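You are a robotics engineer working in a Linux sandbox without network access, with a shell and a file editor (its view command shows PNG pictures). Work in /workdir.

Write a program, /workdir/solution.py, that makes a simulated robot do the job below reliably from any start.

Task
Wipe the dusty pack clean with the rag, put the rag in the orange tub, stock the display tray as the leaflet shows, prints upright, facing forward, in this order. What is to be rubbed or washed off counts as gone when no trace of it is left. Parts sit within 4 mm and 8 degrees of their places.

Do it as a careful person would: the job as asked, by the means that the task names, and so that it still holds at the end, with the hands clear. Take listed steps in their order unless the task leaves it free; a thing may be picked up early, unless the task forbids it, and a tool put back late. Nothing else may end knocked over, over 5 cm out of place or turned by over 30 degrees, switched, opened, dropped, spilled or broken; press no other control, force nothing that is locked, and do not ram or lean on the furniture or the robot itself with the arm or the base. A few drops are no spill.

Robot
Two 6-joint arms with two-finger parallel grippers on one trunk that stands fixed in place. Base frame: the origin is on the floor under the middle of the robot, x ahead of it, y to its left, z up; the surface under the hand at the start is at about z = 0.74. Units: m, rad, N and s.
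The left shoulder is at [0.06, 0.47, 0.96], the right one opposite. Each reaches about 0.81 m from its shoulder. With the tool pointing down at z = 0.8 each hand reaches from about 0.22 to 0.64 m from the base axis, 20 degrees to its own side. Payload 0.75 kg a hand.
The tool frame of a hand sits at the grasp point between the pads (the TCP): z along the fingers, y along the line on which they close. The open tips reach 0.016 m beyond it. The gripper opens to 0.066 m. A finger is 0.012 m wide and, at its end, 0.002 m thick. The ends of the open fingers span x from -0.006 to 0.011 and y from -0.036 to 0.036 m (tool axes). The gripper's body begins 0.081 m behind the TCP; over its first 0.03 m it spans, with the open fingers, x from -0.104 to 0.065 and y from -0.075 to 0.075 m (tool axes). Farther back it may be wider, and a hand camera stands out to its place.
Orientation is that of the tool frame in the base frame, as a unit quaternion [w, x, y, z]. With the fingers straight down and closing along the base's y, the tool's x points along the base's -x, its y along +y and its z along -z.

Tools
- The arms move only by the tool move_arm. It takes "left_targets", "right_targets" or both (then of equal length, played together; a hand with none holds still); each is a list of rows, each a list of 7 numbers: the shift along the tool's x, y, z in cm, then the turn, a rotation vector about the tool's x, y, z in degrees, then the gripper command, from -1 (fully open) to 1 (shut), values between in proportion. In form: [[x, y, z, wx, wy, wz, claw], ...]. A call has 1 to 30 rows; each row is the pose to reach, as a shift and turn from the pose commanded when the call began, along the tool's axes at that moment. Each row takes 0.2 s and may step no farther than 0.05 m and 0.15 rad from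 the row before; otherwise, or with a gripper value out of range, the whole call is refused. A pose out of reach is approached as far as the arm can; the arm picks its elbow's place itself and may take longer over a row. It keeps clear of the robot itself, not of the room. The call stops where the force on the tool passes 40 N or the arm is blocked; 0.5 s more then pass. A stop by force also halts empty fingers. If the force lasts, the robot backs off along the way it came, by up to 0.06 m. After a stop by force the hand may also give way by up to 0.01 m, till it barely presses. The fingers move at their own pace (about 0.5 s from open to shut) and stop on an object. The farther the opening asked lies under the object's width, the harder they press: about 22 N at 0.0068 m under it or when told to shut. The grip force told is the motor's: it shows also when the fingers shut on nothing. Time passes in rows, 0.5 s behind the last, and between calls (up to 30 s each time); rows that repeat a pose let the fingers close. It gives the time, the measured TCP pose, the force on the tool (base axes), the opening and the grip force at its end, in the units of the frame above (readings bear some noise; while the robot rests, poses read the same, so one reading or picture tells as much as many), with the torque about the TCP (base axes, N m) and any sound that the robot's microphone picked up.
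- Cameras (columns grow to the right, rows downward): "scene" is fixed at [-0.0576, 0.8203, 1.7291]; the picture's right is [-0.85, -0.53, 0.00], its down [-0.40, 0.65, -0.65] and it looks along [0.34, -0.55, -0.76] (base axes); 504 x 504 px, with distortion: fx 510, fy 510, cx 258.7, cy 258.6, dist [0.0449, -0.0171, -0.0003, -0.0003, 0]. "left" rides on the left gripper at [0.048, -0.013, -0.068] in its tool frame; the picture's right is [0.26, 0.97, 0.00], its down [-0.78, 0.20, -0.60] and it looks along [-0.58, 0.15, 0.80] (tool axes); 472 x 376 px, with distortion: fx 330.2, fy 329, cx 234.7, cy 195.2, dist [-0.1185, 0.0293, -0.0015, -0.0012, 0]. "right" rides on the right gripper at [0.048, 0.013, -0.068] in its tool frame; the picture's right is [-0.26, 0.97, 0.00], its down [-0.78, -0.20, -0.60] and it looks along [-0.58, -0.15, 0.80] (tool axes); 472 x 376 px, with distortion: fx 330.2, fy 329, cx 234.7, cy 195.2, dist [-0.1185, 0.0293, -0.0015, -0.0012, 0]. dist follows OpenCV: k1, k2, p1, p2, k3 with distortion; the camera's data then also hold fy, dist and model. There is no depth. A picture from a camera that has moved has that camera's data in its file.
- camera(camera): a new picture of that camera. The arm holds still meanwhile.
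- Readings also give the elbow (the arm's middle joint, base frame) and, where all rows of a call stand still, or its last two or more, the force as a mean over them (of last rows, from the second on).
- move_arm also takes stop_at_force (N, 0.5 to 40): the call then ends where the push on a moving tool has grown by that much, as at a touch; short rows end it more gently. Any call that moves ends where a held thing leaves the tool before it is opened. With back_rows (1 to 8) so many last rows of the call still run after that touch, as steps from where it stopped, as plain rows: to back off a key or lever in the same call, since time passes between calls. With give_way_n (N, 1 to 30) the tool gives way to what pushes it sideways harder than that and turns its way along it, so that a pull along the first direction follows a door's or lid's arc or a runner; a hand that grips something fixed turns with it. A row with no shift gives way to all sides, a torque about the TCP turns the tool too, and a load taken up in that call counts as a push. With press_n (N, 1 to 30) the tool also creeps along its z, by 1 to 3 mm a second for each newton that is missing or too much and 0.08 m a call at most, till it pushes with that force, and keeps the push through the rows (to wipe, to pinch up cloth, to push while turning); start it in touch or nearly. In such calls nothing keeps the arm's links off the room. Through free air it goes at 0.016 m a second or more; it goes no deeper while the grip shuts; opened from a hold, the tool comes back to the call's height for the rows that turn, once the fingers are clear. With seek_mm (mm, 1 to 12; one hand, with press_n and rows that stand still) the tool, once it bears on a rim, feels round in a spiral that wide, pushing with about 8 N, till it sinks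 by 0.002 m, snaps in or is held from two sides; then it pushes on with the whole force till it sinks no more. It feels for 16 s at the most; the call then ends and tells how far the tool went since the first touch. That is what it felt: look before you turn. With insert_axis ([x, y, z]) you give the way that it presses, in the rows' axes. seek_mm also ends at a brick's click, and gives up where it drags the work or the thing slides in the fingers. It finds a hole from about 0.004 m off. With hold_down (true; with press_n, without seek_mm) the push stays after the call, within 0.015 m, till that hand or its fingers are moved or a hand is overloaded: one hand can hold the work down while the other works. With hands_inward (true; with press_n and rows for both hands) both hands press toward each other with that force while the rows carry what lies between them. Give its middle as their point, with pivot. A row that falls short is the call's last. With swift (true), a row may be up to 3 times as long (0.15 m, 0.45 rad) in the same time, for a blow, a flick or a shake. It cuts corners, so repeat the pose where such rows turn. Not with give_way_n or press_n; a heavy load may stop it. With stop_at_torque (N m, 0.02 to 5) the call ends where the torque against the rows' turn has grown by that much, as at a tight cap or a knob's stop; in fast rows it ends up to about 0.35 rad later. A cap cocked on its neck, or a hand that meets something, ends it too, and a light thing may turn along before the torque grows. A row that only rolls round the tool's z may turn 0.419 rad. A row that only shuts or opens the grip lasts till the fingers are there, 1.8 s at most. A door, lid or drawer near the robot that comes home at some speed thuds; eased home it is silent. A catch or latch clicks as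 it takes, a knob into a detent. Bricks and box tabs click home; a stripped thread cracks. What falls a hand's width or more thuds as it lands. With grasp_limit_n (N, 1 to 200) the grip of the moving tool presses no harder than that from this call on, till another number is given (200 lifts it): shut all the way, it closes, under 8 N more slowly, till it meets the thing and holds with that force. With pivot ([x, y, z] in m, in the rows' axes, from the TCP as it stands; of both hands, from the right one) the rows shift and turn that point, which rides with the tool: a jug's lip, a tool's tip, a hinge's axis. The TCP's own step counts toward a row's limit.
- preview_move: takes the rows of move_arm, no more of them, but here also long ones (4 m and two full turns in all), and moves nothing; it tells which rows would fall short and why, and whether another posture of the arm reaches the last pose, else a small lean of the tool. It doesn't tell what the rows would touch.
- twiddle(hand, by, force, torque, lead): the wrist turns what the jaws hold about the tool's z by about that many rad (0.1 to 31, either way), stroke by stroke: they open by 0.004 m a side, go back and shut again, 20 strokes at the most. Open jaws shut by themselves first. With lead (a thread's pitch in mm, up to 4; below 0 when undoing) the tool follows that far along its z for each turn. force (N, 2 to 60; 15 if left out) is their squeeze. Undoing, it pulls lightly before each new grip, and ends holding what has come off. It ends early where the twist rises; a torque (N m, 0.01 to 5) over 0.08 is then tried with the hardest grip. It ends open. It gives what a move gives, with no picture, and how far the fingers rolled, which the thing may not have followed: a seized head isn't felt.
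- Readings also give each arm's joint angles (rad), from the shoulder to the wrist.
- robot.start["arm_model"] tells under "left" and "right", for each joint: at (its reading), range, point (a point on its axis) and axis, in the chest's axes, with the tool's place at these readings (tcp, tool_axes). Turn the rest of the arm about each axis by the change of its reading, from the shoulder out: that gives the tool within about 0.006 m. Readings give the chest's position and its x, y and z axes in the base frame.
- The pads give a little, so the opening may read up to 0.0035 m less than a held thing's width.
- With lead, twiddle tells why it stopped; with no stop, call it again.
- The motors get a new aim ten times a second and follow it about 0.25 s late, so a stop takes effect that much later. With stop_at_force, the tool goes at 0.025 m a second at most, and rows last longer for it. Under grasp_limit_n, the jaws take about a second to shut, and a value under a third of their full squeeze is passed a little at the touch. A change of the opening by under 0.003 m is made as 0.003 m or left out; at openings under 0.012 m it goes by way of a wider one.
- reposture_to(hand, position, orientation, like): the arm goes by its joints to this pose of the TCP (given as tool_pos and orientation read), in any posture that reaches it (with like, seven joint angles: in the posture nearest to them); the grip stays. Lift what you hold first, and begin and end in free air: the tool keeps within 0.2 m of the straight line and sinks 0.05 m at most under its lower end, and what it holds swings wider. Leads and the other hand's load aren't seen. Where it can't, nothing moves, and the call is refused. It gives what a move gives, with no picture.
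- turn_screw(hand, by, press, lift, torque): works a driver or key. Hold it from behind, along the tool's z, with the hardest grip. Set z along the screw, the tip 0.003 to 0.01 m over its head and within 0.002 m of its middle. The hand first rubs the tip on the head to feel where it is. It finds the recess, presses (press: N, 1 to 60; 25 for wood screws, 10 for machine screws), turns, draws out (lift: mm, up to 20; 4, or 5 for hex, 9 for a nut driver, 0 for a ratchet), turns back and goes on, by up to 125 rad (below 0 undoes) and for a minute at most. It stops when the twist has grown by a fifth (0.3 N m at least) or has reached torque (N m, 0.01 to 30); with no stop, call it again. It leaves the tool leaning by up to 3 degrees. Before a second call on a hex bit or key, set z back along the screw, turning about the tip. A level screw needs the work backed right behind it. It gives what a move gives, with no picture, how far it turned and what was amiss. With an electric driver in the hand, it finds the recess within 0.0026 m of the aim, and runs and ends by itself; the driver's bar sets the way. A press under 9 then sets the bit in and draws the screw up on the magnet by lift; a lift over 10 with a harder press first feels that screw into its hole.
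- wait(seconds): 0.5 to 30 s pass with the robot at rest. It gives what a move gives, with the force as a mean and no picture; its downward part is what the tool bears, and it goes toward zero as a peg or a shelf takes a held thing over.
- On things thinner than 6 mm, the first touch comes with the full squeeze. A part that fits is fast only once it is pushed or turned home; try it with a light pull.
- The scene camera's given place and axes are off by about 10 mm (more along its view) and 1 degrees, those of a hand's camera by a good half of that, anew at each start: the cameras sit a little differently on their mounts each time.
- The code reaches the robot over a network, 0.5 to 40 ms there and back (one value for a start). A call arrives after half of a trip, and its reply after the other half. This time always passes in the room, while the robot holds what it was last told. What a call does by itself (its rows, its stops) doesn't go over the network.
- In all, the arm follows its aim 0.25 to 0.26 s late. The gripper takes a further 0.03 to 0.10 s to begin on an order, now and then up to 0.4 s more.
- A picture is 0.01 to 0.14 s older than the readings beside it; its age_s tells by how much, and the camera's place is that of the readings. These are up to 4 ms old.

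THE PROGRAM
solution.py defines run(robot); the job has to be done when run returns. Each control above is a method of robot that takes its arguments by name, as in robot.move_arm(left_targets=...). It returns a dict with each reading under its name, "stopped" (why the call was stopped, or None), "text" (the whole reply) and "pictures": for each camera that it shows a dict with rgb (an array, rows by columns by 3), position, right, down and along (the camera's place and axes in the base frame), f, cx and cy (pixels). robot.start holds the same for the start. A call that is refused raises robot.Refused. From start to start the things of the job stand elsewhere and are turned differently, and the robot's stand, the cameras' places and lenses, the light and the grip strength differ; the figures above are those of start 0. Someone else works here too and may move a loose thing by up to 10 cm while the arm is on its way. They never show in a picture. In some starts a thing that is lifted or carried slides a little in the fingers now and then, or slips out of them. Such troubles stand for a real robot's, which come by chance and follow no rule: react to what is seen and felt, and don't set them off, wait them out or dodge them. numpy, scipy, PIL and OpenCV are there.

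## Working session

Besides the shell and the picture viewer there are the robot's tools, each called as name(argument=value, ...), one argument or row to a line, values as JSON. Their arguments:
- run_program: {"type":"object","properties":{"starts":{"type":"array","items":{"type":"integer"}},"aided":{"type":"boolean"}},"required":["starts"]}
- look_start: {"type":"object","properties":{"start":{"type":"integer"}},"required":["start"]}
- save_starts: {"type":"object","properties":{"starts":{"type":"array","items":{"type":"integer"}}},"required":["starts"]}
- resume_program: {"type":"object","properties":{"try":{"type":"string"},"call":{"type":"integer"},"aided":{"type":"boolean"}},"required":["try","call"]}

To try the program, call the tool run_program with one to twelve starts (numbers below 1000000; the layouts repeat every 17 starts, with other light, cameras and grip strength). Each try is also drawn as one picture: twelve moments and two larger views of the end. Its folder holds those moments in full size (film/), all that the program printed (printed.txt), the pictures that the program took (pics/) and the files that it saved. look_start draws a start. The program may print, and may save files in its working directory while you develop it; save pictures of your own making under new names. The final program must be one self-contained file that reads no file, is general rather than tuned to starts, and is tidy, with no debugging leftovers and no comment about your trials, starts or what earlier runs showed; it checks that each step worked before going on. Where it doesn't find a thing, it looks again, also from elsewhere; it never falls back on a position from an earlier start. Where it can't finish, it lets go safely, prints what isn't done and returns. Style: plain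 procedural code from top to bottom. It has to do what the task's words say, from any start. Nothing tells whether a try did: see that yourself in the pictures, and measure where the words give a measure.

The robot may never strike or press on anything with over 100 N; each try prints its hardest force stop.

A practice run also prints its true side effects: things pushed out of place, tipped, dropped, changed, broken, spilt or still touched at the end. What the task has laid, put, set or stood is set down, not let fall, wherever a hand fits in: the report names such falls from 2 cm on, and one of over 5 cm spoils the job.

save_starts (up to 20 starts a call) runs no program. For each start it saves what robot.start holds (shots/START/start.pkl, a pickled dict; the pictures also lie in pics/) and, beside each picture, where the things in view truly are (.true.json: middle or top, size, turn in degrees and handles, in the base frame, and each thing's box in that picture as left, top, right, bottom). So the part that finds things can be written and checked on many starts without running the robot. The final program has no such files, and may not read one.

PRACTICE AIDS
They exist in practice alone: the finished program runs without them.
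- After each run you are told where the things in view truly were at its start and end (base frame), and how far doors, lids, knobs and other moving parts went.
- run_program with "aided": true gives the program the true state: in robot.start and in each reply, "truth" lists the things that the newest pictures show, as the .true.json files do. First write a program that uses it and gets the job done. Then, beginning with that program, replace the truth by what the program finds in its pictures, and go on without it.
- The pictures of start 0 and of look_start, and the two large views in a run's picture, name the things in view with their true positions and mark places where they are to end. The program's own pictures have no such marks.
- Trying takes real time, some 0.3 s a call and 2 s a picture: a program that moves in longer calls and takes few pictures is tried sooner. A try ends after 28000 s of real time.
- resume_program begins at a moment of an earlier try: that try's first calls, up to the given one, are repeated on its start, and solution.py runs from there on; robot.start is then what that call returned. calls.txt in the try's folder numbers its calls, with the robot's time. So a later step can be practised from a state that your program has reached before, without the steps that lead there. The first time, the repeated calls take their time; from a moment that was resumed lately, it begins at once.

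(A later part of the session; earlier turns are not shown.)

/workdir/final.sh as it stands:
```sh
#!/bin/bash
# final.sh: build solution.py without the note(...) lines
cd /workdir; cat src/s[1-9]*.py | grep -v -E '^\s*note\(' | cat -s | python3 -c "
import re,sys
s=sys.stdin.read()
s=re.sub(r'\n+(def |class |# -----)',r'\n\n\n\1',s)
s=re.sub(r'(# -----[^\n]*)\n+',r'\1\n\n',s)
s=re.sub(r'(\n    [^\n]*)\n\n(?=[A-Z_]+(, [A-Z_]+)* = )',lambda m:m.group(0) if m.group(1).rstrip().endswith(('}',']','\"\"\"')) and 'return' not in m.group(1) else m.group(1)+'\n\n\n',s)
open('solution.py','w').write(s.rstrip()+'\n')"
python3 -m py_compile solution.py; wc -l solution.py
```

View /workdir/tmp/b.png

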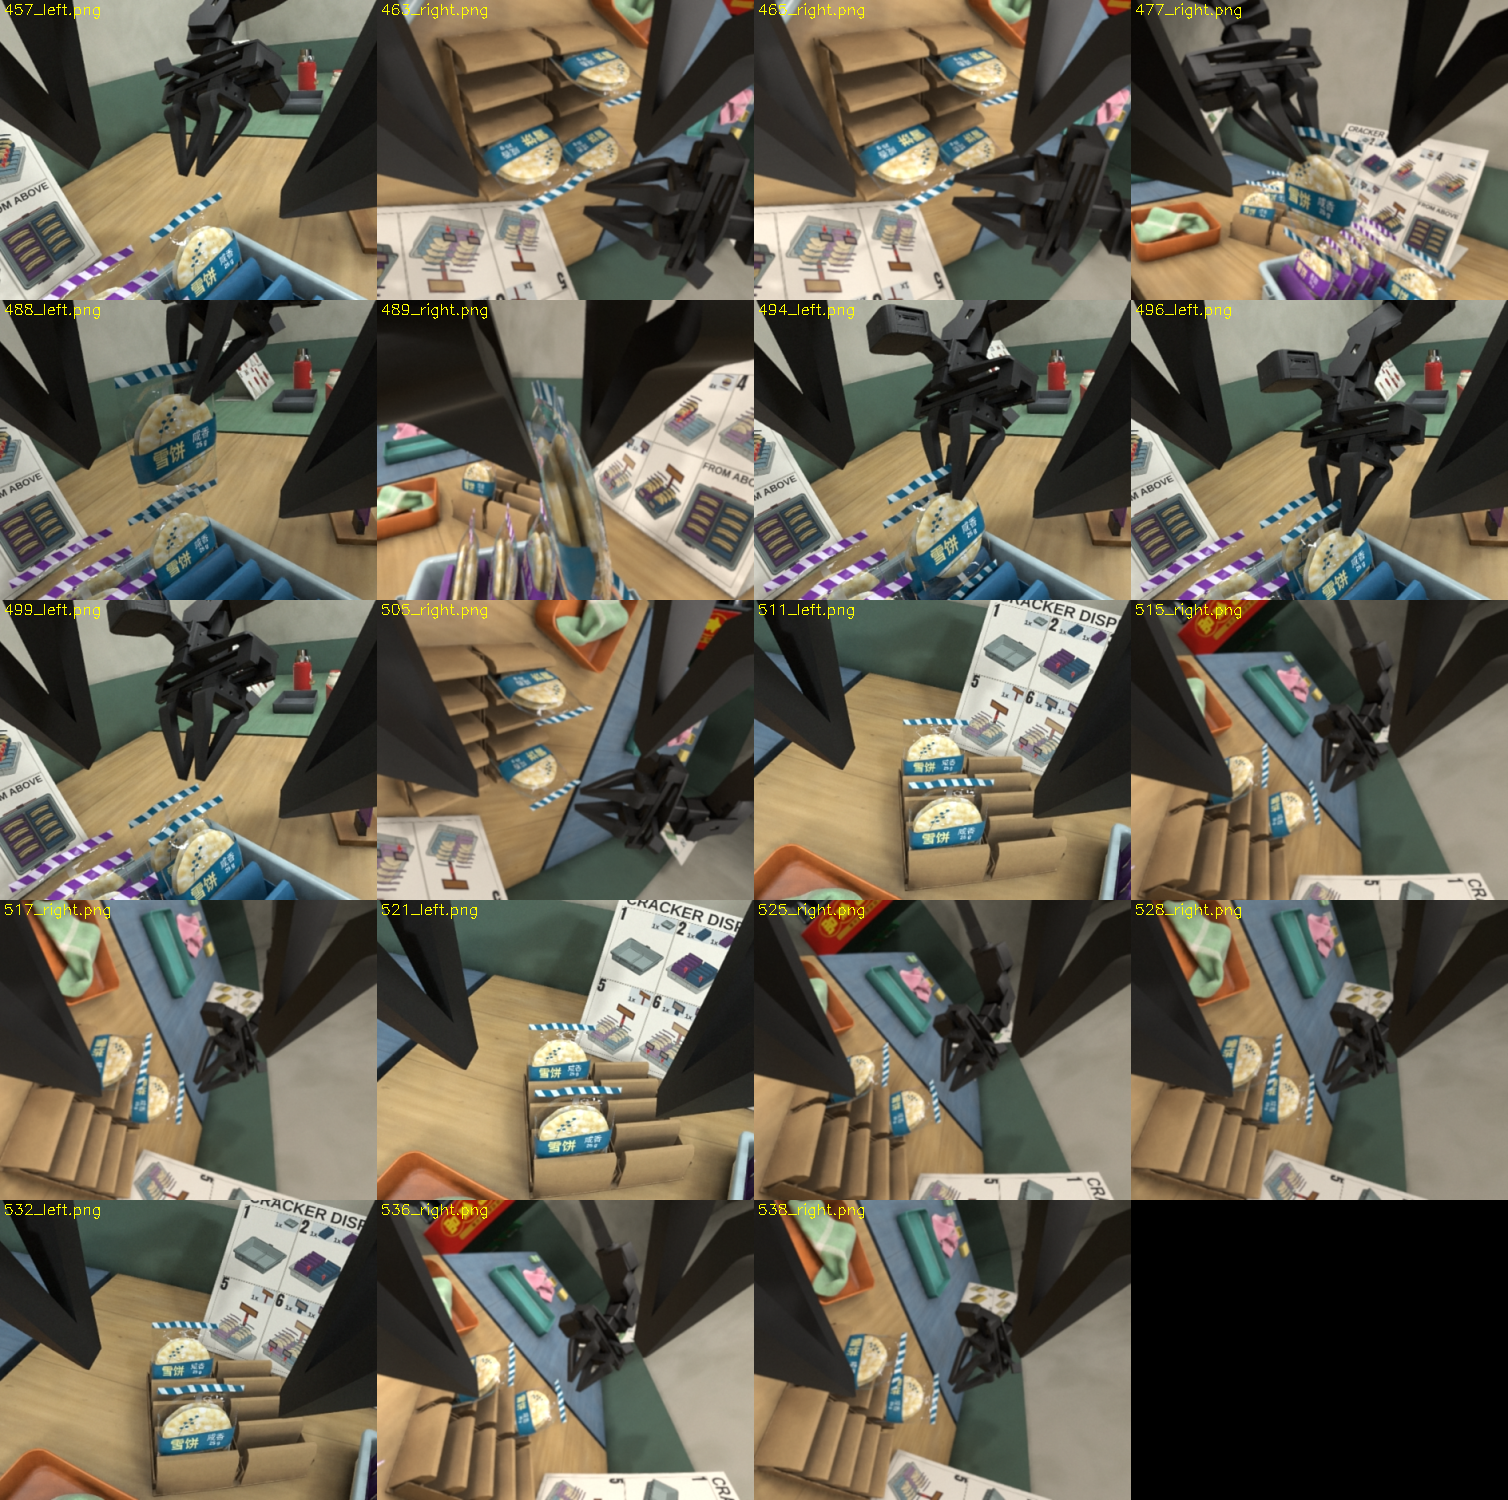

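```bash
cd /workdir && cat src/s6_grip.py; cat dev/full.py dev/hook.py mk.sh tmp/ov.py
```

```text
# ---------------------------------------------------------------- ways to take hold

TIP = np.array([0.0035, 0, 0.016])
REACH = 0.594
LANES = {"purple": -0.052, "blue": 0.052}


def grasp(point, lean=0, pitch=0, flip=0):
    """A tool pose, in a thing's frame, with the fingertips at that point and closing along its y.

    The hand leans so many degrees to the thing's right, and pitches so many to its front."""
    return pose(point) @ rx(pitch * DEG) @ ry(lean * DEG) @ DOWN @ rz(flip * np.pi) @ pose(-TIP)


def across_fins(x, y, lean, pitch, flip):
    """Across two neighbouring fins; a leaning hand stays higher, or its fingers would wedge in the slots."""
    return grasp((x, y, 0.039 + 0.0045 * (lean / 50) ** 2), lean, pitch, flip)


def rack_grasps():
    return [(abs(lean) / 50 + abs(pitch + 4) / 25, across_fins(0, y, lean, pitch, flip))
            for y in (-0.016, 0.02) for lean in range(-45, 46, 9) for pitch in (4, -4, -14) for flip in (0, 1)]


def dragging_grasps():
    """At either end of a rack that is too far off to be carried."""
    return [(abs(lean) / 100 + ((pitch + 6) / 15) ** 2, across_fins(lean / 3000, y, lean, pitch, flip))
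            for y in (-0.052, 0.056) for lean in range(-60, 61, 10) for pitch in (20, 12, 4, -4, -14, -24) for flip in (0, 1)]


def pack_grasps(hand):
    """By the upper corner on the hand's own side, which leaves the other corner to the other hand."""
    side = -SIDE[hand]
    return [(abs(lean - 35) / 30 + (pitch / 16) ** 2, grasp((0.016 * side, 0, 0.032), lean * side, pitch, flip))
            for lean in (25, 35, 45, 55, 62) for pitch in (0, 8, 15, 22) for flip in (0, 1)]


def card_grasps(name):
    top = CARDS[name][-1] / 1000
    aside = 0.03 * (name == "sign")
    return [(abs(lean) / 50, grasp((aside * np.sin(lean * DEG), 0, top - 0.018), lean, 0, flip))
            for lean in range(-30, 61, 10) for flip in (0, 1)]


def any_pinches(name):
    """By the faces of a pack or a card, from all round."""
    if name in PACKS:
        spots = [(x, z, np.arctan2(2 * x, z)) for x, z in grid((-0.016, 0, 0.016), (-0.032, 0, 0.032)) if x or z]
    else:
        half, bottom, top = np.array(CARDS[name][1:]) / 1000
        spots = [(0, top - 0.018, 0), (0, min(0.6 * bottom, 0.025), np.pi)]
        spots += [(side * (half - 0.016), (bottom + top) / 2, side * np.pi / 2) for side in (-1, 1)]
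    return [(abs(lean) / 40 + (pitch / 16) ** 2, shift(x, 0, z) @ ry(outward) @ grasp((0, 0, 0), lean, pitch, flip))
            for x, z, outward in spots for lean in (-40, -20, 0, 20, 40) for flip in (0, 1)
            for pitch in ((0, -12, 12, -22, 22) if name in PACKS else (0,))]


def edge_grasps(name):
    """Across the plate or the stem of a lying card, from its front or its back."""
    half, bottom, top = np.array(CARDS[name][1:]) / 1000
    level = (bottom + top) / 2
    spots = [(1.0, side * 0.68 * half, level, 0) for side in (-1, 1)]
    spots += [(0.3 - z, 0, z, 90) for z in (0.085, 0.06, 0.035, 0.012)] if name == "sign" else [
        (0, 0, level, 90), (0.5, 0, 0.011, 90)]
    return [(cost + abs(lean) / 8, shift(x, 0, z) @ ry(turned * DEG) @ grasp((0, 0, 0), lean, pitch, flip))
            for cost, x, z, turned in spots for pitch in (-90, 90)
            for lean in (0, -12, 12, -22, 22, -32, 32) for flip in (0, 1)]


def thickness(name, G):
    """How thick a flat thing is between the fingertips of that grasp."""
    point, across = apply(G, TIP) * (1, 0, 1), G[:3, 1]
    return 0.2 - sum(first_hits(S.things[name].form.solid, point + 0.1 * way, -way[None])[0] for way in (across, -across))


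def rim_grasps():
    """On the tray's rim, along its flaring wall and away from its sockets."""
    sides = ((0.098, (0,)), (0.112, (-0.07, 0, 0.07)), (0.098, (-0.07, 0.07)), (0.112, (-0.07, 0, 0.07)))
    places = [rz(k * np.pi / 2) @ shift(x, -reach) for k, (reach, spots) in enumerate(sides) for x in spots]
    return [(abs(lean) / 50 + (pitch - 13) / 10 + norm(place[:2, 3]) * 10, place @ grasp((0, 0, 0.034), lean, pitch, flip))
            for place in places for lean in (-30, -15, 0, 15, 30, 45) for pitch in (13, 17) for flip in (0, 1)]


def fin_grasps():
    """Across the two front fins of the carton's left lane."""
    return [(abs(lean) / 100 + abs(pitch + 4) / 25 + abs(x) * 10, grasp((x, -0.052, 0.039), lean, pitch, flip))
            for x in (-0.06, -0.075) for lean in range(-65, -30, 10) for pitch in (4, -4, -14) for flip in (0, 1)]


def burden(hand, poses):
    """The worst strain over tool poses; infinite if one is out of reach."""
    worst = 0
    for M in poses:
        q = angles_for(hand, M)
        if q is None:
            return np.inf
        worst = max(worst, strain(q))
    return worst


def room(hand, poses, opening, around):
    points = hand_points(hand, opening, False)
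    return min(clearance(hand, angles_for(hand, M), points, around, 0.008) for M in poses)


def ranked(hand, grasps, places, opening, skip=(), least=0.008):
    """The grasps that serve at all these poses of a thing, the best first."""
    around = obstacles(hand, skip, False)
    options = [(cost + burden(hand, [M @ G for M in places]), G) for cost, G in grasps]
    for cost, G in sorted(options, key=lambda option: option[0]):
        if cost < np.inf and room(hand, [M @ G for M in places], opening, around) > least:
            yield G


def choose(hand, name, grasps, places, opening, skip=()):
    for least in (0.008, 0.005):
        for G in ranked(hand, grasps, places, opening, [name, *skip], least):
            return G
    raise Trouble(f"the {hand} hand has no way to hold the {name}")


# ---------------------------------------------------------------- taking, watching and letting go

def root_of(name):
    parent = S.things[name].parent
    return name if parent is None else root_of(parent)


def confirm(view, name, reach=0.008, degrees=3):
    """Fit a thing at rest; break off where the view shows that a standing one has been moved by more than so much."""
    if name not in STANDING:
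        return lock_on(view, [name], 20) > 0
    loosen(name, flat(0.0005, 0.3))
    least = STANDING[name][4] / 2
    if lock_on(view, members(name), least) or (name == "tray" and lock_on(view, [name], least)):
        return True
    count, share = agreement(view, members(name))
    if count >= least and (share > 0.7 or relock(view, name, reach, degrees)):
        return True
    if count >= least and share < 0.3:
        raise Moved(name)
    return False


def refit(view, name, pivot, least=30):
    """Fit a thing that may have slid or turned about a point, in the plane of the pads."""
    if lock_on(view, [name], least) or holds_true(view, [name], least):
        return True
    if name in STANDING:  # a rack's fins are all alike, so most of it has to show
        least = 90
    turns = [pose(pivot) @ rx(tilt) @ ry(angle) @ pose(-pivot) for tilt, angle in grid(steps_to(16, 8), steps_to(39, 3)) * DEG]
    slides = grid(steps_to(0.014, 0.0028), [0], steps_to(0.02, 0.0028))
    memory = remember()
    for D in best_matches(view, name, [name], turns, slides, 0.0017)[:5]:
        thing = S.things[name]
        enter(name, thing.parent, where(name, thing.parent) @ D, spread_of((0.004, 0.003, 0.004), (5, 4, 5)))
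        if lock_on(view, [name], least, [10, 10, 7, 7, 5, 5, 3, 3, 3]):
            return True
        restore(memory)
    return False


def pinch_point(name, hand):
    return apply(where(hand, name), TIP)


def loosen_about(name, point, distance, degrees):
    A, at = adjoint(pose(point)), S.things[name].at
    S.P[at, at] += A @ np.diag(spread_of(distance, degrees) ** 2) @ A.T


def unsettle(name, hand, distance, degrees):
    """A held thing may have shifted and turned about the fingertips."""
    loosen_about(name, pinch_point(name, hand), distance, degrees)


def face(hand, M, point, flatter=0):
    """Turn the hand's camera to a point in the frame M, from its front and the hand's own side.

    Goes from one standpoint to the next as long as it is asked to."""
    standpoints = [(35, 32, 0.25), (10, 32, 0.25), (50, 32, 0.25), (20, 42, 0.25), (35, 45, 0.27), (60, 25, 0.25),
                   (50, 45, 0.29), (0, 42, 0.25), (-20, 40, 0.25), (-45, 35, 0.27),
                   (45, 28, 0.33), (25, 28, 0.33), (60, 28, 0.34), (45, 22, 0.42), (30, 22, 0.42)]
    for aside, dip, distance in standpoints:
        if aim_camera(hand, apply(M, point), distance, slant(yaw_of(M) + (90 - SIDE[hand] * aside) * DEG, dip - flatter)):
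            yield snap(hand)


def inspect(name, hand, views):
    """Measure, from the next standpoint that serves, how a thing sits in the fingers."""
    for _, view in zip(range(4), views):
        if refit(view, name, pinch_point(name, hand)):
            return view
    raise Trouble(f"the {name} is not seen in the {hand} hand")


def feel_down(hand):
    """Lower the fingertips in small steps till they bear on something, by a centimetre at most."""
    free = S.borne[hand]
    for _ in range(8):
        follow(hand, line(hand, shift(z=-0.0013) @ true_tool(hand, S.goal[hand]), 0.04) or [])
        if S.borne[hand] > free + 4:
            return


def close_on(hand, name, G, force, entry, camera=None, by_feel=False):
    """Move in round a thing and grip it; look and true up at the entry pose, where the fingers pass its edge."""
    glide(hand, [where(name) @ entry])
    if camera:
        confirm(snap(camera), root_of(name))
    settle(hand, where(name) @ entry, TIP, 0.0015, 2)
    glide(hand, [where(name) @ G], 0.04)
    settle(hand, where(name) @ G, TIP, 0.0015, 1)
    if by_feel:
        feel_down(hand)
    return pinch(hand, force)


def seize(name, hand, G, degrees):
    """From now on the thing rides with the fingers, which have centred it between them."""
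    across = np.eye(3)[abs(G[:3, 1]).argmax()]
    aside = across * (across @ (pinch_point(name, hand) - apply(G, TIP)))
    enter(name, hand, where(name, hand) @ pose(aside), np.zeros(6))
    unsettle(name, hand, (0.0015, 0.0005, 0.0015), degrees)


def tool_for(name, hand, M):
    """The tool pose that brings the held thing to M."""
    return M @ where(hand, name)


def bring(name, hand, M, point, speed=0.05, within=0.0008, tries=3):
    """Move a held thing straight to M, and true up one of its points."""
    glide(hand, [tool_for(name, hand, M)], speed)
    return settle(hand, tool_for(name, hand, M), apply(where(name, hand), point), within, tries)


def let_go(name, hand, parent, opening, rise):
    set_grip(hand, opening)
    hand_to(name, parent, spread_of(0.001, 1.5))
    glide(hand, [where(name) @ shift(z=rise) @ where(hand, name)])


# ---------------------------------------------------------------- sliding things within reach

SLIDING = {"tray": ("right", rim_grasps, 0.029), "carton": ("left", fin_grasps, 0.064),
           "purple rack": ("right", dragging_grasps, 0.064), "blue rack": ("right", dragging_grasps, 0.064)}


def gap_round(name, M, around):
    """The least distance of a thing at M from the obstacles."""
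    X, least = apply(M, S.things[name].form.skin[::3]), np.inf
    for into, form in around:
        local = apply(into, X)
        local = local[norm(local - form.middle, axis=1) < form.radius + 0.03]
        if len(local):
            least = min(least, (form.solid[..., :3] @ local.T + form.solid[..., 3:]).max(1).min())
    return least


def way_to(name, goal):
    return [between(where(name), goal, share) for share in np.linspace(0, 1, 7)]


def slide(name, goal):
    """Drag a standing thing over the table, then see where it is."""
    hand, grasps, opening = SLIDING[name]
    here, back, around = where(name), shift(z=-0.07), obstacles(hand, arms=False)
    grasps = [(cost, G, room(hand, [here @ G, here @ G @ back], opening, around)) for cost, G in grasps()
              if burden(hand, [here @ G, here @ G @ back, goal @ G @ back]) < np.inf]
    grasps = [(cost + 1000 * max(0.0085 - gap, 0), G) for cost, G, gap in grasps if gap > 0.005]
    G = choose(hand, name, grasps, way_to(name, goal), opening, family(name))
    travel(hand, here @ G @ back, opening)
    confirm(snap(hand), name)
    width = close_on(hand, name, G, 24, G @ shift(z=-0.032), hand)
    note("slide", name, width, show(G), show(inv(here) @ goal))
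    if width > 0.002:
        glide(hand, [M @ G for M in way_to(name, goal)[1:]], 0.03)
    M = where(hand) @ inv(G)
    put(name, *M[:2, 3], yaw_of(M), flat(0.006, 4))
    set_grip(hand, opening)
    glide(hand, [where(hand) @ back])
    park(hand)
    check(name, hand)
    note("slid", show(inv(goal) @ where(name)))


def stretch(hand, M, tools):
    """How far from the shoulder the wrist is at the farthest of these tool poses on a thing at M."""
    return norm(apply(M, np.array(tools)[:, :3] @ (0, 0, -HAND, 1)) - SHOULDER[hand], axis=1).max()


def bring_within_reach(name, tools):
    """Slide and turn a thing as little as will do for the hand to reach these tool poses on it."""
    hand = SLIDING[name][0]
    if stretch(hand, where(name), tools) < REACH:
        return
    check(name, hand)
    here, around, options = where(name), obstacles(hand, family(name), False)[0], []
    for dx, dy, angle in np.mgrid[-0.07:0.031:0.01, -0.07:0.071:0.01, -51:52:3].reshape(3, -1).T:
        M = shift(dx, dy) @ here @ rz(angle * DEG)
        options.append((max(stretch(hand, M, tools) - REACH + 0.016, 0) * 100 + (np.hypot(dx, dy) / 0.08) ** 2 + (angle / 50) ** 2, M))
    for _, M in sorted(options, key=lambda option: option[0]):
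        if all(gap_round(name, step, around) > 0.012 for step in way_to(name, M)[:1:-1]):
            slide(name, M)
            if stretch(hand, where(name), tools) > max(REACH, stretch(hand, M, tools) + 0.01):
                raise Trouble(f"the {name} has not followed")
            return
    raise Trouble(f"there is no room to move the {name}")


def put_back(name):
    """Slide a thing back to where it stood at first, unless it is close to that."""
    def astray():
        d = nudge_of(inv(S.home[name]) @ where(name))
        return norm(d[:3]) > 0.03 or norm(d[3:]) > 20 * DEG

    if astray():
        slide(name, S.home[name])
        if astray():
            raise Trouble(f"the {name} is not back in its place")

_run=run
NO=int(os.getcwd().split('start')[-1]) if 'start' in os.getcwd() else 5000
class Done(Exception): pass
if NO<1000:
    def wipe(): pass
    def put_rag_away(): pass
elif NO<2000:
    def draw_tray_near():
        note('idle');S.robot.wait(seconds=10);note('idle');S.robot.wait(seconds=10);note('idle')
        for a,d in ((25,25),(5,30)):
            M=where(DUSTY)
            if aim_camera('right',apply(M,(0,0,.012)),.15,slant(yaw_of(M)+(90+a)*DEG,d)): confirm(snap('right'),'carton')
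        raise Done
def final_truth():
    T=[t for c in ('scene',) for t in S.robot.camera(camera=c).get('truth',[])]
    P=lambda t:pose(t.get('centre',t.get('top')))@rz(t['yaw']*DEG)
    tr=[t for t in T if t['name']=='display tray']
    if not tr: return
    I=inv(P(tr[0])@shift(z=-.0272));out=[]
    seats=[shift(x,0,.003)@slot(k) for x in LANES.values() for k in range(4)]+[shift(x,0,.0302) for x in LANES.values()]+[shift(x/1000,y/1000,.0345+(.075 if n=='sign' else .03)) for n,(x,y) in SOCKETS.items()]
    for t in T:
        if any(w in t['name'] for w in('pack','rack','sign','price')):
            M=I@P(t);d=min((M[:3,3]-s[:3,3] for s in seats),key=norm)*1000;out.append(f"{t['name'].split()[-1][:2]}{norm(d):.1f}"+(f"({d[0]:+.0f}{d[1]:+.0f}{d[2]:+.0f}/{yaw_of(M)/DEG:.0f}/{t['tilt']})" if norm(d)>2.5 else '') if norm(d)<30 else t['name'].split()[-1][:2]+'?')
    _print(*out);note('final',*out)
def run(robot):
    try: _run(Counted(robot))
    except Done: pass
    except Exception as e:
        import traceback;note('crash',traceback.format_exc());print('CRASH',repr(e),[f.name for f in traceback.extract_tb(e.__traceback__)][2:])
    finally: final_truth();note('end',f'cpu {time.process_time():.0f}');dump()

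# dev: log every picture, dump at exit
_snap=snap
def snap(camera):
    v=_snap(camera)
    if LOG: LOG[-1]['after']=LOG[-1].get('after') or None
    keep(v,sys._getframe(1).f_code.co_name+'<'+sys._getframe(2).f_code.co_name);return v
_lock=lock_on
def lock_on(view,mem,least,spans=None):
    r=_lock(view,mem,least,spans);name=mem[0] if mem else None
    if LOG and LOG[-1]['picture'] is view.picture:
        LOG[-1].setdefault('locks',[]).append((name,round(r)))
        if r: LOG[-1]['mem']=remember()
    return r
TN={'tray':'display tray','blue rack':0,'purple rack':0,'tub':0,'sign':'red sign','blue ticket':'blue price ticket','purple ticket':'purple price ticket'}
def errors(tag=''):
    r=S.robot.camera(camera='scene');T=truths(r);out=[]
    for n,k in TN.items():
        if (k or n) in TRUE:
            M=where(n);t=TRUE[k or n];c=apply(M,(0,0,{'sign':.075}.get(n,.03)));out.append(f"{n[:8]} {((c[:2]-t.get('centre',t.get('top'))[:2])*1000).round()} {wrap(yaw_of(M)-t['yaw']*DEG)/DEG:.0f}")
    P=np.array([t['centre'] for t in T if 'pack' in t['name']])
    if len(P): out.append('packs '+str([round(norm(P-where(p)[:3,3],axis=1).min()*1000) for p in PACKS]))
    print(tag,f"t={S.reply['t']:.0f} n={len(LOG)} cpu={time.process_time():.0f}",' | '.join(out))

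NOTES=open('notes.txt','w');T0=time.time()
def note(tag,*a):
    print(f"[{S.reply['t']:.0f}s r{time.time()-T0:.0f} n{len(LOG)} c{getattr(S.robot,'n',0)}] {tag}",*[np.round(v*1000,1) if isinstance(v,float) else v for v in a],f"| op {S.opening['left']*1000:.1f} {S.opening['right']*1000:.1f}",file=NOTES,flush=True)
_print=print
def print(*a,**k):
    if 'file' not in k and hasattr(S,'reply'): note('!!',*map(str,a));_print(f'n{len(LOG)}',*a,**k)
    else: _print(*a,**k)
class Counted:
    def __init__(s,r): s.r=r;s.n=0;s.start=r.start;s.Refused=r.Refused
    def __getattr__(s,k):
        f=getattr(s.r,k)
        def g(**kw): s.n+=1;return f(**kw)
        return g
def checkpoint(tag):
    d={k:v for k,v in vars(S).items() if k!='robot'};pickle.dump((d,S.robot.n,S.robot.start),open(f'/workdir/tmp/ck_{tag}.pkl','wb'));print('CHECKPOINT',tag,S.robot.n)
def reload(tag,robot):
    d,n,st=pickle.load(open(f'/workdir/tmp/ck_{tag}.pkl','rb'));S.robot=Counted(robot);S.robot.n=n;S.robot.start=st
    begin(S.robot);list_things();forms={k:t.form for k,t in S.things.items()};vars(S).update(d)
    for k,t in S.things.items(): t.form=forms[k]
#!/bin/bash
# mk.sh [extra files]: build solution.py from src + extras
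cd /workdir; cat src/s[1-9]*.py "$@" > solution.py
exec(open('/workdir/dev/load.py').read())
L=loadrun(sys.argv[1]);cols,sc=int(sys.argv[2]),float(sys.argv[3]);sel=eval(sys.argv[4]) if len(sys.argv)>4 else range(len(L));ims=[]
for i in sel:
    if i>=len(L): continue
    v=recall(L[i]);im=overlay(v,[n for n in family_of_all() if S.things[n].form.outlined and n!='leaflet'],max(sc,1))
    if sc<1: im=cv2.resize(im,None,fx=sc,fy=sc,interpolation=cv2.INTER_AREA)
    ims.append(label(im[:int(376*sc),:int(472*sc)].copy(),f"{i%len(L)} {v.camera[0]} {L[i]['tag'][:22]}"))
sheet(ims,'tmp/a.png',cols)
```

```bash
cd /workdir && cat src/s3_est.py
```

```text
# ---------------------------------------------------------------- what is known of arms and things

def enter(name, parent, M, spread, form=None):
    """Put a frame at M in its parent, with that spread in its 3 shifts and 3 turns."""
    if name not in S.things:
        size = len(S.x)
        S.things[name] = SimpleNamespace(at=slice(size, size + 6), form=form, arm=None)
        S.x, S.P = np.pad(S.x, (0, 6)), np.pad(S.P, (0, 6))
    thing = S.things[name]
    thing.parent, thing.pose, thing.known = parent, M, True
    S.x[thing.at] = S.P[thing.at, :] = S.P[:, thing.at] = 0
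    loosen(name, spread)


def loosen(name, spread):
    at = S.things[name].at
    S.P[at, at] += np.diag(np.square(spread))


def spread_of(shifts, degrees):
    return np.r_[np.broadcast_to(shifts, 3), np.broadcast_to(degrees, 3) * DEG]


def flat(distance, degrees):
    return spread_of((distance, distance, 0), (0, 0, degrees))


def frame(name):
    """Pose of a frame, and how it twists in the room with each state of the filter."""
    if name is None:
        return np.eye(4), np.zeros((6, len(S.x)))
    thing = S.things[name]
    M, J = frame(thing.parent)
    if thing.arm:
        flex = S.things[thing.arm + " flex"].at
        tool, points, axes = chain(thing.arm, S.q[thing.arm] + joint_errors(thing.arm, S.load[thing.arm]))
        axes = axes @ M[:3, :3].T
        J[:, thing.at] = np.vstack([np.cross(apply(M, points), axes).T, axes.T])
        J[:, flex] = J[:, thing.at] * S.load[thing.arm]
        return M @ tool, J
    M = M @ thing.pose @ nudge(S.x[thing.at])
    J[:, thing.at] = adjoint(M)
    return M, J


def where(name, within=None):
    return frame(name)[0] if within is None else inv(frame(within)[0]) @ frame(name)[0]


def joint_errors(hand, load):
    return S.x[S.things[hand + " joints"].at] + S.x[S.things[hand + " flex"].at] * load


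def doubt(name, within):
    """Spread of a thing's pose against another frame, in the thing's own axes."""
    M, J = frame(name)
    J = adjoint(inv(M)) @ (J - frame(within)[1])
    return np.sqrt(np.maximum(np.diag(J @ S.P @ J.T), 0))


def hand_to(name, parent, spread):
    """From now on the thing rides with another frame."""
    (M, J), (N, K), thing = frame(name), frame(parent), S.things[name]
    F = np.eye(len(S.x))
    F[thing.at] = adjoint(inv(M)) @ (J - K)
    S.P = F @ S.P @ F.T
    thing.parent, thing.pose, S.x[thing.at] = parent, inv(N) @ M, 0
    loosen(name, spread)


def rides_with(name, root):
    return name is not None and (name == root or rides_with(S.things[name].parent, root))


def family(root):
    return [name for name, thing in S.things.items() if thing.form and thing.known and rides_with(name, root)]


def note_arm(hand, tool):
    """Take in where the motors say the tool is; part of its error fades as the arm moves."""
    q = solve(hand, tool, S.q[hand])
    if q is not None:
        at, keep = S.things[hand].at, np.exp(-abs(q - S.q[hand]).sum() / 1.0)
        S.x[at] *= keep
        S.P[at, :] *= keep
        S.P[:, at] *= keep
        loosen(hand, spread_of(0.0004, 0.1) * np.sqrt(1 - keep ** 2))
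        S.q[hand], S.load[hand] = q, gravity_torques(hand, q)


def note_reply(reply):
    for hand in SIDE:
        note_arm(hand, read_tool(reply, hand))
        S.opening[hand], S.borne[hand] = reply[hand + "_opening"], reply[hand + "_force"][2]
        for side in (-1, 1):
            S.things[f"{hand} finger {side}"].pose = shift(y=side * S.opening[hand] / 2)


def read_tool(reply, hand):
    return pose(reply[hand + "_tool_pos"], from_quaternion(reply[hand + "_orientation"]))


def read_camera(picture):
    u, _, v = np.linalg.svd(np.array([picture["right"], picture["down"], picture["along"]]).T)
    return pose(picture["position"], u @ v)


def begin(robot):
    start = robot.start
    S.robot, S.things, S.x, S.P = robot, {}, np.zeros(0), np.zeros((0, 0))
    S.rough_cast = {camera: rough_cast(picture) for camera, picture in start["pictures"].items()}
    S.cast = dict(S.rough_cast)
    S.q, S.load, S.opening, S.borne, S.wide, S.mount, S.floor = {}, {}, {}, {}, {}, {}, TABLE
    S.rag_held, S.clean_passes, S.home, S.paint, S.tumbled, S.tried = False, 0, {}, {}, set(), []
    S.goal, S.aim, S.heading, S.trim, S.grip, S.adrift = {}, {}, {}, {}, dict.fromkeys(SIDE, 0.066), set()
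    enter("stand", None, np.eye(4), np.zeros(6), stand_shape())
    enter("scene camera", None, read_camera(start["pictures"]["scene"]), spread_of((0.01, 0.01, 0.02), 1))
    for hand in SIDE:
        S.q[hand] = np.delete(start[hand + "_joint angles"], 2)
        S.mount[hand] = inv(read_tool(start, hand)) @ read_camera(start["pictures"][hand])
        enter(hand + " base", None, np.eye(4), spread_of(0.005, 0.25))
        enter(hand + " flex", None, np.eye(4), np.array([0, 1.5, 1.5, 5, 5, 0]) / 1000)
        enter(hand + " joints", hand + " base", np.eye(4), np.array([1, 1, 1, 3, 3, 3]) * DEG)
        S.things[hand + " joints"].arm = hand
        enter(hand, hand + " joints", np.eye(4), spread_of(0.0004, 0.1))
        enter(hand + " camera", hand, S.mount[hand], spread_of((0.004, 0.004, 0.008), 0.5))
        for side in (-1, 1):
            enter(f"{hand} finger {side}", hand, np.eye(4), np.zeros(6), shape("black", *finger_parts(side), step=2))
    note_reply(start)


# ---------------------------------------------------------------- pictures

BLOOM = 0.35  # pixels by which all edges of a thing may seem to lie too far out or in


def filled_in(mask):
    return cv2.morphologyEx(mask, cv2.MORPH_CLOSE, np.ones((7, 7), np.uint8))


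def hues(rgb):
    """How much bluer than red, and how much greener than both, these colours are."""
    logs = np.log(rgb + 6)
    return logs[..., 2] - logs[..., 0], logs[..., 1] - (logs[..., 0] + logs[..., 2]) / 2


def rough_cast(picture):
    """A camera's colour cast as the robot's own dark grey parts show it; the table's wood refines that."""
    rgb = cv2.GaussianBlur(picture["rgb"].astype(np.float32), (0, 0), 2)
    return np.median(hues(rgb[abs(rgb.max(2) - 40) < 25]), axis=1) + (0.04, -0.015)


def view_of(camera, picture):
    """A picture with its lens and, for each colour, how much every pixel has of it."""
    rgb = picture["rgb"].astype(np.float32)
    soft = cv2.GaussianBlur(rgb, (0, 0), 0.7)
    (blue, green), bright, rough = hues(soft), soft.max(2), S.rough_cast[camera]
    wood = (abs(blue - rough[0] + 0.5) < 0.18) & (abs(green - rough[1] - 0.075) < 0.05) & (bright > 110)
    if wood.mean() > 0.05:
        S.cast[camera] = np.median(blue[wood]) + 0.5, np.median(green[wood]) - 0.075
    blue, green = blue - S.cast[camera][0], green - S.cast[camera][1]
    colours = {
        "black": ramp(bright, 95, 45),
        "grey": ramp(blue, -0.15, 0.0) * ramp(blue, 0.6, 0.45) * ramp(abs(green - 0.04), 0.14, 0.1) * ramp(bright, 70, 100),
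        "white": ramp(abs(blue + 0.07), 0.2, 0.13) * ramp(abs(green), 0.14, 0.08) * ramp(bright, 90, 120),
        "blue": ramp(blue - np.interp(bright, (30, 50, 95, 135), (0.5, 0, 0, 0.6)), -0.22, 0.08) * ramp(green, -0.15, -0.05),
        "cool": ramp(blue, -0.36, -0.14) * ramp(bright, 35, 55),
        "purple": ramp(green, -0.1, -0.3) * ramp(blue, -0.45, -0.2),
        "red": ramp(green, -0.12, -0.3) * ramp(blue, -0.4, -0.7),
        "yellow": ramp(green, 0.18, 0.27) * ramp(blue, -0.4, -0.7),
        "orange": ramp(blue, -0.62, -0.8) * ramp(green, -0.25, -0.15) * ramp(green, 0.1, 0.05),
        "green": ramp(green, 0.09, 0.16) * ramp(abs(blue + 0.05), 0.35, 0.25) * ramp(bright, 60, 90),
        "label": ramp(blue, 0.2, 0.0) * ramp(green, -0.16, -0.06) * ramp(bright, 35, 55),
        "teal": ramp(blue, 0.28, 0.55) * ramp(green, -0.1, 0.05),
        "pale": ramp(blue / 2 + green, -0.16, -0.1) * ramp(blue, -0.02, -0.1) * ramp(bright, 60, 90),
    }
    robot = ramp(bright, 95, 75) * ramp(abs(blue), 0.35, 0.25) * ramp(abs(green), 0.16, 0.1)
    colours["grey"] = np.maximum(colours["grey"], filled_in(colours["grey"]) * ramp(bright, 225, 245))  # across glare
    colours["sign"] = filled_in(np.maximum(colours["red"], colours["yellow"]))
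    colours["print"] = np.maximum(colours["teal"], colours["purple"])
    colours["paper"] = colours["label"] * ramp(blue, -0.4, -0.28) * (1 - robot)
    return SimpleNamespace(camera=camera + " camera", picture=picture, rgb=rgb, colours=colours, robot=robot,
                           covered=cv2.erode(cv2.blur(robot, (3, 3)), np.ones((5, 5))),
                           light=cv2.GaussianBlur((rgb / 255) ** 2.2, (0, 0), 0.7), size=np.array(rgb.shape[1::-1]))


def snap(camera):
    picture = S.robot.camera(camera=camera)["pictures"][camera]
    if camera in SIDE:
        note_arm(camera, read_camera(picture) @ inv(S.mount[camera]))
    return view_of(camera, picture)


def pixels(view, X):
    """Where points, given in the camera's frame, show; far outside if they do not."""
    p = view.picture
    x, y = np.moveaxis(X[..., :2] / np.maximum(X[..., 2:], 0.005), -1, 0)
    x, y = np.clip(x, -1.5, 1.5), np.clip(y, -1.5, 1.5)
    r = np.minimum(x * x + y * y, 1.5)
    k1, k2, p1, p2, k3 = p.get("dist", np.zeros(5))
    gain = 1 + r * (k1 + r * (k2 + r * k3))
    return np.stack([p["f"] * (x * gain + 2 * p1 * x * y + p2 * (r + 2 * x * x)) + p["cx"],
                     p.get("fy", p["f"]) * (y * gain + p1 * (r + 2 * y * y) + 2 * p2 * x * y) + p["cy"]], -1)


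def in_picture(view, uv, margin=0):
    return ((uv >= margin) & (uv <= view.size - 1 - margin)).all(-1)


def sample(image, uv):
    return cv2.remap(image, uv.astype(np.float32), None, cv2.INTER_LINEAR, borderMode=cv2.BORDER_REPLICATE)


def first_hits(planes, eye, rays):
    """For each ray, at what multiple of it the first of the convex parts is met."""
    gap = -(planes[..., :3] @ eye + planes[..., 3])
    rate = (rays @ planes[..., :3].reshape(-1, 3).T).reshape(len(rays), *gap.shape) + 1e-12
    t = gap / rate
    enters, leaves = np.where(rate < 0, t, -np.inf).max(2), np.where(rate > 0, t, np.inf).min(2)
    return np.where((enters < leaves) & (leaves > 0), enters, np.inf).min(1)


def hidden(view, X, skip=()):
    """Which points of the room the known things hide from the camera."""
    eye = where(view.camera)[:3, 3]
    rays, covered = X - eye, np.zeros(len(X), bool)
    for name in family_of_all():
        if name not in skip:
            M, form = where(name), S.things[name].form
            near = norm(np.cross(unit(rays), apply(M, form.middle) - eye), axis=1) < form.radius
            if near.any():
                reach = first_hits(form.hiding, apply(inv(M), eye), rays[near] @ M[:3, :3])
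                covered[near] |= reach < 1 - 0.001 / norm(rays[near], axis=1)
    return covered


def family_of_all():
    return [name for name, thing in S.things.items() if thing.form and thing.known]


def outline(view, name):
    """The samples of a thing's outline that should show, with their outward directions."""
    form, M, C = S.things[name].form, where(name), where(view.camera)
    eye = apply(inv(M), C[:3, 3])
    rays = form.points - eye
    keep = ((form.face1 * rays).sum(1) < 0) != ((form.face2 * rays).sum(1) < 0)
    uv = pixels(view, apply(inv(C) @ M, form.points))
    keep &= in_picture(view, uv, 3)
    if form.colour != "black":
        keep &= sample(view.covered, uv[None])[0] < 0.8
    if form.printed:
        keep &= abs(unit(rays)[:, 1]) > 0.3
    index = np.nonzero(keep)[0]
    rays, far = rays[index], norm(rays[index], axis=1)
    out = unit(np.cross(form.along[index], rays))
    out *= np.sign((out * (form.face1 + form.face2)[index]).sum(1))[:, None]
    keep = first_hits(form.planes, eye, rays) > 1 - 0.0004 / far
    for angle in (0.002, 0.008):
        keep &= np.isinf(first_hits(form.planes[:len(form.outlined)], eye, rays + out * far[:, None] * angle))
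    index, out, far = index[keep], out[keep], far[keep, None]
    keep = np.ones(len(index), bool)
    for angle in (-0.008, 0.008):
        keep &= ~hidden(view, apply(M, form.points[index] + out * far * angle), [name])
    return form.points[index[keep]], form.along[index[keep]], out[keep]


def find_edges(view, name, samples, span):
    """Look along each sample's normal for the rim of the thing's colour.

    Gives the normals, how far out the rim lies in pixels, and how clear it is."""
    points, along, out = samples
    to_camera = where(name, view.camera)
    uv, ahead, beside = pixels(view, apply(to_camera, [points, points + along * 1e-4, points + out * 1e-4]))
    normal = unit((ahead - uv)[:, ::-1] * (1, -1))
    normal *= np.sign((normal * (beside - uv)).sum(1))[:, None]
    steps = np.arange(-span - 3, span + 3.1, 0.5)
    line = uv[:, None] + steps[:, None] * normal[:, None]
    has, light = sample(view.colours[S.things[name].form.colour], line), sample(view.light, line)
    slope = norm(light[:, 7:-5] - light[:, 5:-7], axis=2) + 1e-6
    drop = np.clip(np.maximum(has[:, :-12], has[:, 3:-9]) - np.minimum(has[:, 12:], has[:, 9:-3]), 0, 1)
    if span <= 3:
        contrast = slope / (norm(light[:, 6:-6], axis=2) + 0.03)
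        drop = np.maximum(drop, 0.5 * has[:, 2:-10] * ramp(contrast, 0.05, 0.12))
    drop *= in_picture(view, line[:, 6:-6], 2)
    steps, row = steps[6:-6], np.arange(len(uv))[:, None]
    best = (drop ** 2 * np.sqrt(slope / slope.max(1, keepdims=True)) * np.exp(-0.5 * (steps / span) ** 2)).argmax(1)
    clear, best = drop[row[:, 0], best], best.astype(float)
    for _ in range(2):
        around = np.clip(best.round().astype(int)[:, None] + np.arange(-3, 4), 0, len(steps) - 1)
        weight = (slope[row, around] / slope[row, around].max(1, keepdims=True)) ** 3
        best = (weight * around).sum(1) / weight.sum(1)
    return normal, steps[0] + best / 2, np.where(clear > 0.3, clear, 0)


def adjust(view, names, spans):
    """Correct the filter so that the outlines of these things lie on the picture's edges.

    Gives how surprising the correction was, as a squared number of spreads."""
    before, size = S.x.copy(), len(S.x)
    for k, span in enumerate(spans):
        if k == 0 or (span != spans[k - 1] and spans[k - 1] > 4):
            samples = {name: outline(view, name) for name in names}
        C, K = frame(view.camera)
        H, pull = np.zeros((size, size)), np.zeros(size)
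        for name in names:
            if len(samples[name][0]):
                M, J = frame(name)
                normal, offset, clear = find_edges(view, name, samples[name], span)
                X = apply(inv(C) @ M, samples[name][0])
                slope = np.c_[normal, -(normal * X[:, :2]).sum(1) / X[:, 2]] * view.picture["f"] / X[:, 2:]
                slope = slope @ (inv(M) @ C)[:3, :3].T
                rows = np.c_[slope, np.cross(samples[name][0], slope), np.ones(len(X))]
                noise = max(0.7, span / 4)
                weight = clear / noise ** 2 / (1 + (offset / noise) ** 2)
                h, g = rows.T @ (rows * weight[:, None]), rows.T @ (weight * offset)
                floor = inv(np.eye(7) + h @ np.diag(np.r_[spread_of(0.0001, 0.05), BLOOM] ** 2))[:6]
                J = adjoint(inv(M)) @ (J - K)
                H += J.T @ floor @ h[:, :6] @ J
                pull += J.T @ floor @ g
        gain = inv(np.eye(size) + H @ S.P)
        force = gain @ (pull + H @ (S.x - before))
        S.x = before + S.P @ force
    S.P = S.P @ gain
    S.P = (S.P + S.P.T) / 2
    return force @ (S.x - before)


def agreement(view, names):
    """How many outline samples of these things should show, and the share that does."""
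    fits = [np.zeros(0)]
    for name in names:
        samples = outline(view, name)
        if len(samples[0]):
            _, offset, clear = find_edges(view, name, samples, 3)
            slack = S.things[name].form.slack * view.picture["f"] / norm(where(name, view.camera)[:3, 3])
            fits.append((clear > 0) & (abs(offset) < 1.2 + slack))
    fits = np.concatenate(fits)
    return len(fits), fits.sum() / max(len(fits), 1)


def remember():
    return S.x.copy(), S.P.copy(), {name: dict(vars(thing)) for name, thing in S.things.items()}


def restore(memory):
    S.x, S.P = memory[0].copy(), memory[1].copy()
    for name, fields in memory[2].items():
        vars(S.things[name]).update(fields)


def spans_for(view, names):
    """Search widths in pixels, from what is in doubt down to the finest."""
    widest = 0
    for name in names:
        spread, form = doubt(name, view.camera), S.things[name].form
        far = max(norm(apply(where(name, view.camera), form.middle)), 0.08)
        lever = norm(form.middle) + form.radius / 2
        widest = max(widest, 2.5 * (spread[:3].max() + lever * spread[3:].max()) * view.picture["f"] / far)
    return [span for span in (40, 40, 28, 20, 14, 10, 10, 7, 5, 5) if span < widest + 3] + [3, 3, 3]


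def lock_on(view, names, least, spans=None):
    """Fit these things' outlines, and keep the result only if the picture bears it out."""
    memory = remember()
    surprise = adjust(view, names, spans or spans_for(view, names))
    count, share = agreement(view, names)
    if count >= least and share >= 0.64 and surprise < 30 + 3 * len(names):
        return count * share
    restore(memory)
    return 0


def holds_true(view, names, least):
    """Whether the picture bears out these things' poses as they stand."""
    count, share = agreement(view, names)
    return count >= least and share > 0.7


def grid(*axes):
    return np.stack(np.meshgrid(*axes), -1).reshape(-1, len(axes))


def steps_to(reach, step):
    return np.arange(-round(reach / step), round(reach / step) + 1) * step


def best_matches(view, root, names, turns, shifts, width):
    """Turns and shifts in the root's frame, ranked by how well the things' colours then end at their outlines."""
    to_camera, sides, found = where(root, view.camera), [], []
    for name in names:
        points, _, out = outline(view, name)
        sides += [(view.colours[S.things[name].form.colour], sign, apply(where(name, root), points - sign * width * out))
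                  for sign in (-1, 1) if len(points)]
    for R in turns if sides else ():
        score = sum(sign * sample(colour, pixels(view, apply(to_camera, apply(R, X) + shifts[:, None]))).sum(1)
                    for colour, sign, X in sides)
        found.append((score.max(), pose(shifts[score.argmax()]) @ R))
    return [D for _, D in sorted(found, key=lambda entry: -entry[0])]


def search(view, name, names, reach, yaws, cell, perch=np.eye(4)):
    """The best places and yaws of a standing thing, by its members' silhouettes; the perch raises and tilts it."""
    root, C = where(name), where(view.camera)
    eye, steps, found = C[:3, 3], np.round(np.broadcast_to(reach, 2) / cell).astype(int), []
    upright = on_table(*root[:2, 3], 0)
    layers = []
    for member in names:
        form, inside = S.things[member].form, perch @ where(member, name)
        corners = [apply(inside, part) for part in form.sought]
        height = TABLE + np.vstack(corners)[:, 2].mean()
        half = int((1.15 * norm(np.vstack(corners)[:, :2], axis=1).max() + 0.04) / cell)
        gx, gy = np.meshgrid(*(np.arange(-n - half, n + half + 1) * cell for n in steps), indexing="ij")
        X = np.stack([gx + root[0, 3], gy + root[1, 3], np.full(gx.shape, height)], -1)
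        uv = pixels(view, apply(inv(C), X))
        has = sample(view.colours[form.colour], uv) * in_picture(view, uv)
        lacks = (1 - has) * (1 - sample(view.robot, uv)) * in_picture(view, uv)
        layers.append((corners, height, half, has.astype(np.float32), (has - form.strict * lacks).astype(np.float32)))
    for yaw in yaws:
        score = 0
        for corners, height, half, has, evidence in layers:
            mask = np.zeros((2 * half + 1, 2 * half + 1), np.uint8)
            for part in corners:
                rays = apply(upright @ rz(yaw), part) - eye
                spots = (eye + rays * (height - eye[2]) / np.minimum(rays[:, 2:], -0.02) - root[:3, 3]) / cell + half
                cv2.fillConvexPoly(mask, cv2.convexHull((spots[:, 1::-1] * 16).astype(np.int32)), 1, shift=4)
            ring = cv2.dilate(mask, np.ones((7, 7), np.uint8)) - cv2.dilate(mask, np.ones((3, 3), np.uint8))
            score += (cv2.matchTemplate(evidence, mask.astype(np.float32), cv2.TM_CCORR)
                      - form.apart * cv2.matchTemplate(has, ring.astype(np.float32), cv2.TM_CCORR)) / max(mask.sum(), 1)
        spot = np.unravel_index(score.argmax(), score.shape)
        found.append((score.max() / len(layers), *(root[:2, 3] + (np.array(spot) - steps) * cell), yaw))
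    return sorted(found, reverse=True)


def fingers(hand):
    return [f"{hand} finger {side}" for side in (-1, 1)]
```

```bash
cd /workdir && ./mk.sh dev/dv.py dev/hook.py dev/full.py
```

```text
(no output)
```

run_program(
  starts=[8012,8023],
)

```text
start 8012: the program ran to its end; ended at 1286 s after 681 calls; force stops 0; side effects: none; picture: runs/048_start8012/film.png
truly, at the start (base frame, m): rag middle [0.382, 0.212, 0.752], its own corners [[0.468, 0.266, 0.747], [0.409, 0.209, 0.743], [0.325, 0.122, 0.743], [0.338, 0.269, 0.743]], 50% lying open; dusty pack middle [0.551, 0.223, 0.804], turned -90.0 degrees; tub top [0.402, 0.399, 0.744], turned -99.0 degrees; display tray middle [0.517, 0.011, 0.767], turned -82.0 degrees; purple rack middle [0.593, -0.416, 0.767], turned 168.0 degrees; new sweet cracker pack middle [0.588, 0.322, 0.804], turned -90.0 degrees; new sweet cracker pack middle [0.624, 0.322, 0.804], turned -90.0 degrees; new sweet cracker pack middle [0.659, 0.222, 0.804], turned -90.0 degrees; purple price ticket middle [0.354, -0.227, 0.785], turned -78.0 degrees; blue rack middle [0.604, -0.222, 0.767], turned -98.0 degrees; new salted cracker pack middle [0.552, 0.323, 0.804], turned -90.0 degrees; new salted cracker pack middle [0.587, 0.222, 0.804], turned -90.0 degrees; new salted cracker pack middle [0.623, 0.222, 0.804], turned -90.0 degrees; new salted cracker pack middle [0.66, 0.322, 0.804], turned -90.0 degrees; blue price ticket middle [0.371, -0.305, 0.785], turned -78.0 degrees; red sign middle [0.397, -0.412, 0.83], turned -78.0 degrees
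truly, at the end (base frame, m): rag middle [0.397, 0.412, 0.76], its own corners [[0.435, 0.35, 0.747], [0.408, 0.395, 0.751], [0.327, 0.397, 0.747], [0.399, 0.475, 0.746]], 42% lying open; dusty pack middle [0.581, 0.067, 0.807], turned -85.0 degrees; tub top [0.402, 0.399, 0.744], turned -99.0 degrees; display tray middle [0.522, 0.009, 0.767], turned -85.0 degrees; purple rack middle [0.519, 0.061, 0.77], turned -85.0 degrees; new sweet cracker pack middle [0.545, 0.063, 0.807], turned -85.0 degrees; new sweet cracker pack middle [0.509, 0.061, 0.807], turned -85.0 degrees; new sweet cracker pack middle [0.474, 0.059, 0.807], turned -85.0 degrees; purple price ticket middle [0.406, 0.052, 0.805], turned -85.0 degrees; blue rack middle [0.526, -0.043, 0.77], turned -84.0 degrees; new salted cracker pack middle [0.481, -0.047, 0.807], turned -84.0 degrees; new salted cracker pack middle [0.589, -0.037, 0.807], turned -84.0 degrees; new salted cracker pack middle [0.553, -0.04, 0.807], turned -84.0 degrees; new salted cracker pack middle [0.517, -0.043, 0.807], turned -84.0 degrees; blue price ticket middle [0.415, -0.052, 0.805], turned -85.0 degrees; red sign middle [0.636, 0.019, 0.85], turned -85.0 degrees
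n121 stock_pack: Moved: carton
n166 The job is done.

start 8023: the program ran to its end; ended at 1258 s after 663 calls; force stops 0; side effects: none; picture: runs/048_start8023/film.png
truly, at the start (base frame, m): rag middle [0.382, 0.212, 0.752], its own corners [[0.468, 0.266, 0.747], [0.409, 0.209, 0.743], [0.325, 0.122, 0.743], [0.338, 0.269, 0.743]], 50% lying open; dusty pack middle [0.571, 0.188, 0.804], turned -86.0 degrees; tub top [0.398, 0.392, 0.744], turned -86.0 degrees; display tray middle [0.522, 0.0, 0.767], turned -90.0 degrees; purple rack middle [0.698, -0.391, 0.767], turned 166.0 degrees; new sweet cracker pack middle [0.6, 0.29, 0.804], turned -86.0 degrees; new sweet cracker pack middle [0.636, 0.292, 0.804], turned -86.0 degrees; new sweet cracker pack middle [0.679, 0.195, 0.804], turned -86.0 degrees; purple price ticket middle [0.394, -0.197, 0.785], turned -100.0 degrees; blue rack middle [0.597, -0.204, 0.767], turned -76.0 degrees; new salted cracker pack middle [0.564, 0.287, 0.804], turned -86.0 degrees; new salted cracker pack middle [0.607, 0.19, 0.804], turned -86.0 degrees; new salted cracker pack middle [0.643, 0.193, 0.804], turned -86.0 degrees; new salted cracker pack middle [0.672, 0.295, 0.804], turned -86.0 degrees; blue price ticket middle [0.38, -0.276, 0.785], turned -100.0 degrees; red sign middle [0.362, -0.384, 0.83], turned -100.0 degrees
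truly, at the end (base frame, m): rag middle [0.414, 0.401, 0.759], its own corners [[0.461, 0.34, 0.747], [0.417, 0.381, 0.749], [0.325, 0.373, 0.747], [0.405, 0.451, 0.747]], 45% lying open; dusty pack middle [0.588, 0.048, 0.807], turned -92.0 degrees; tub top [0.398, 0.392, 0.744], turned -86.0 degrees; display tray middle [0.522, -0.002, 0.767], turned -92.0 degrees; purple rack middle [0.525, 0.051, 0.77], turned -92.0 degrees; new sweet cracker pack middle [0.552, 0.049, 0.807], turned -92.0 degrees; new sweet cracker pack middle [0.516, 0.05, 0.807], turned -92.0 degrees; new sweet cracker pack middle [0.48, 0.053, 0.807], turned -92.0 degrees; purple price ticket middle [0.412, 0.055, 0.805], turned -92.0 degrees; blue rack middle [0.521, -0.053, 0.77], turned -92.0 degrees; new salted cracker pack middle [0.476, -0.051, 0.807], turned -92.0 degrees; new salted cracker pack middle [0.584, -0.057, 0.807], turned -92.0 degrees; new salted cracker pack middle [0.548, -0.054, 0.807], turned -92.0 degrees; new salted cracker pack middle [0.512, -0.053, 0.807], turned -92.0 degrees; blue price ticket middle [0.408, -0.049, 0.805], turned -93.0 degrees; red sign middle [0.637, -0.007, 0.85], turned -92.0 degrees
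n163 The job is done.
```

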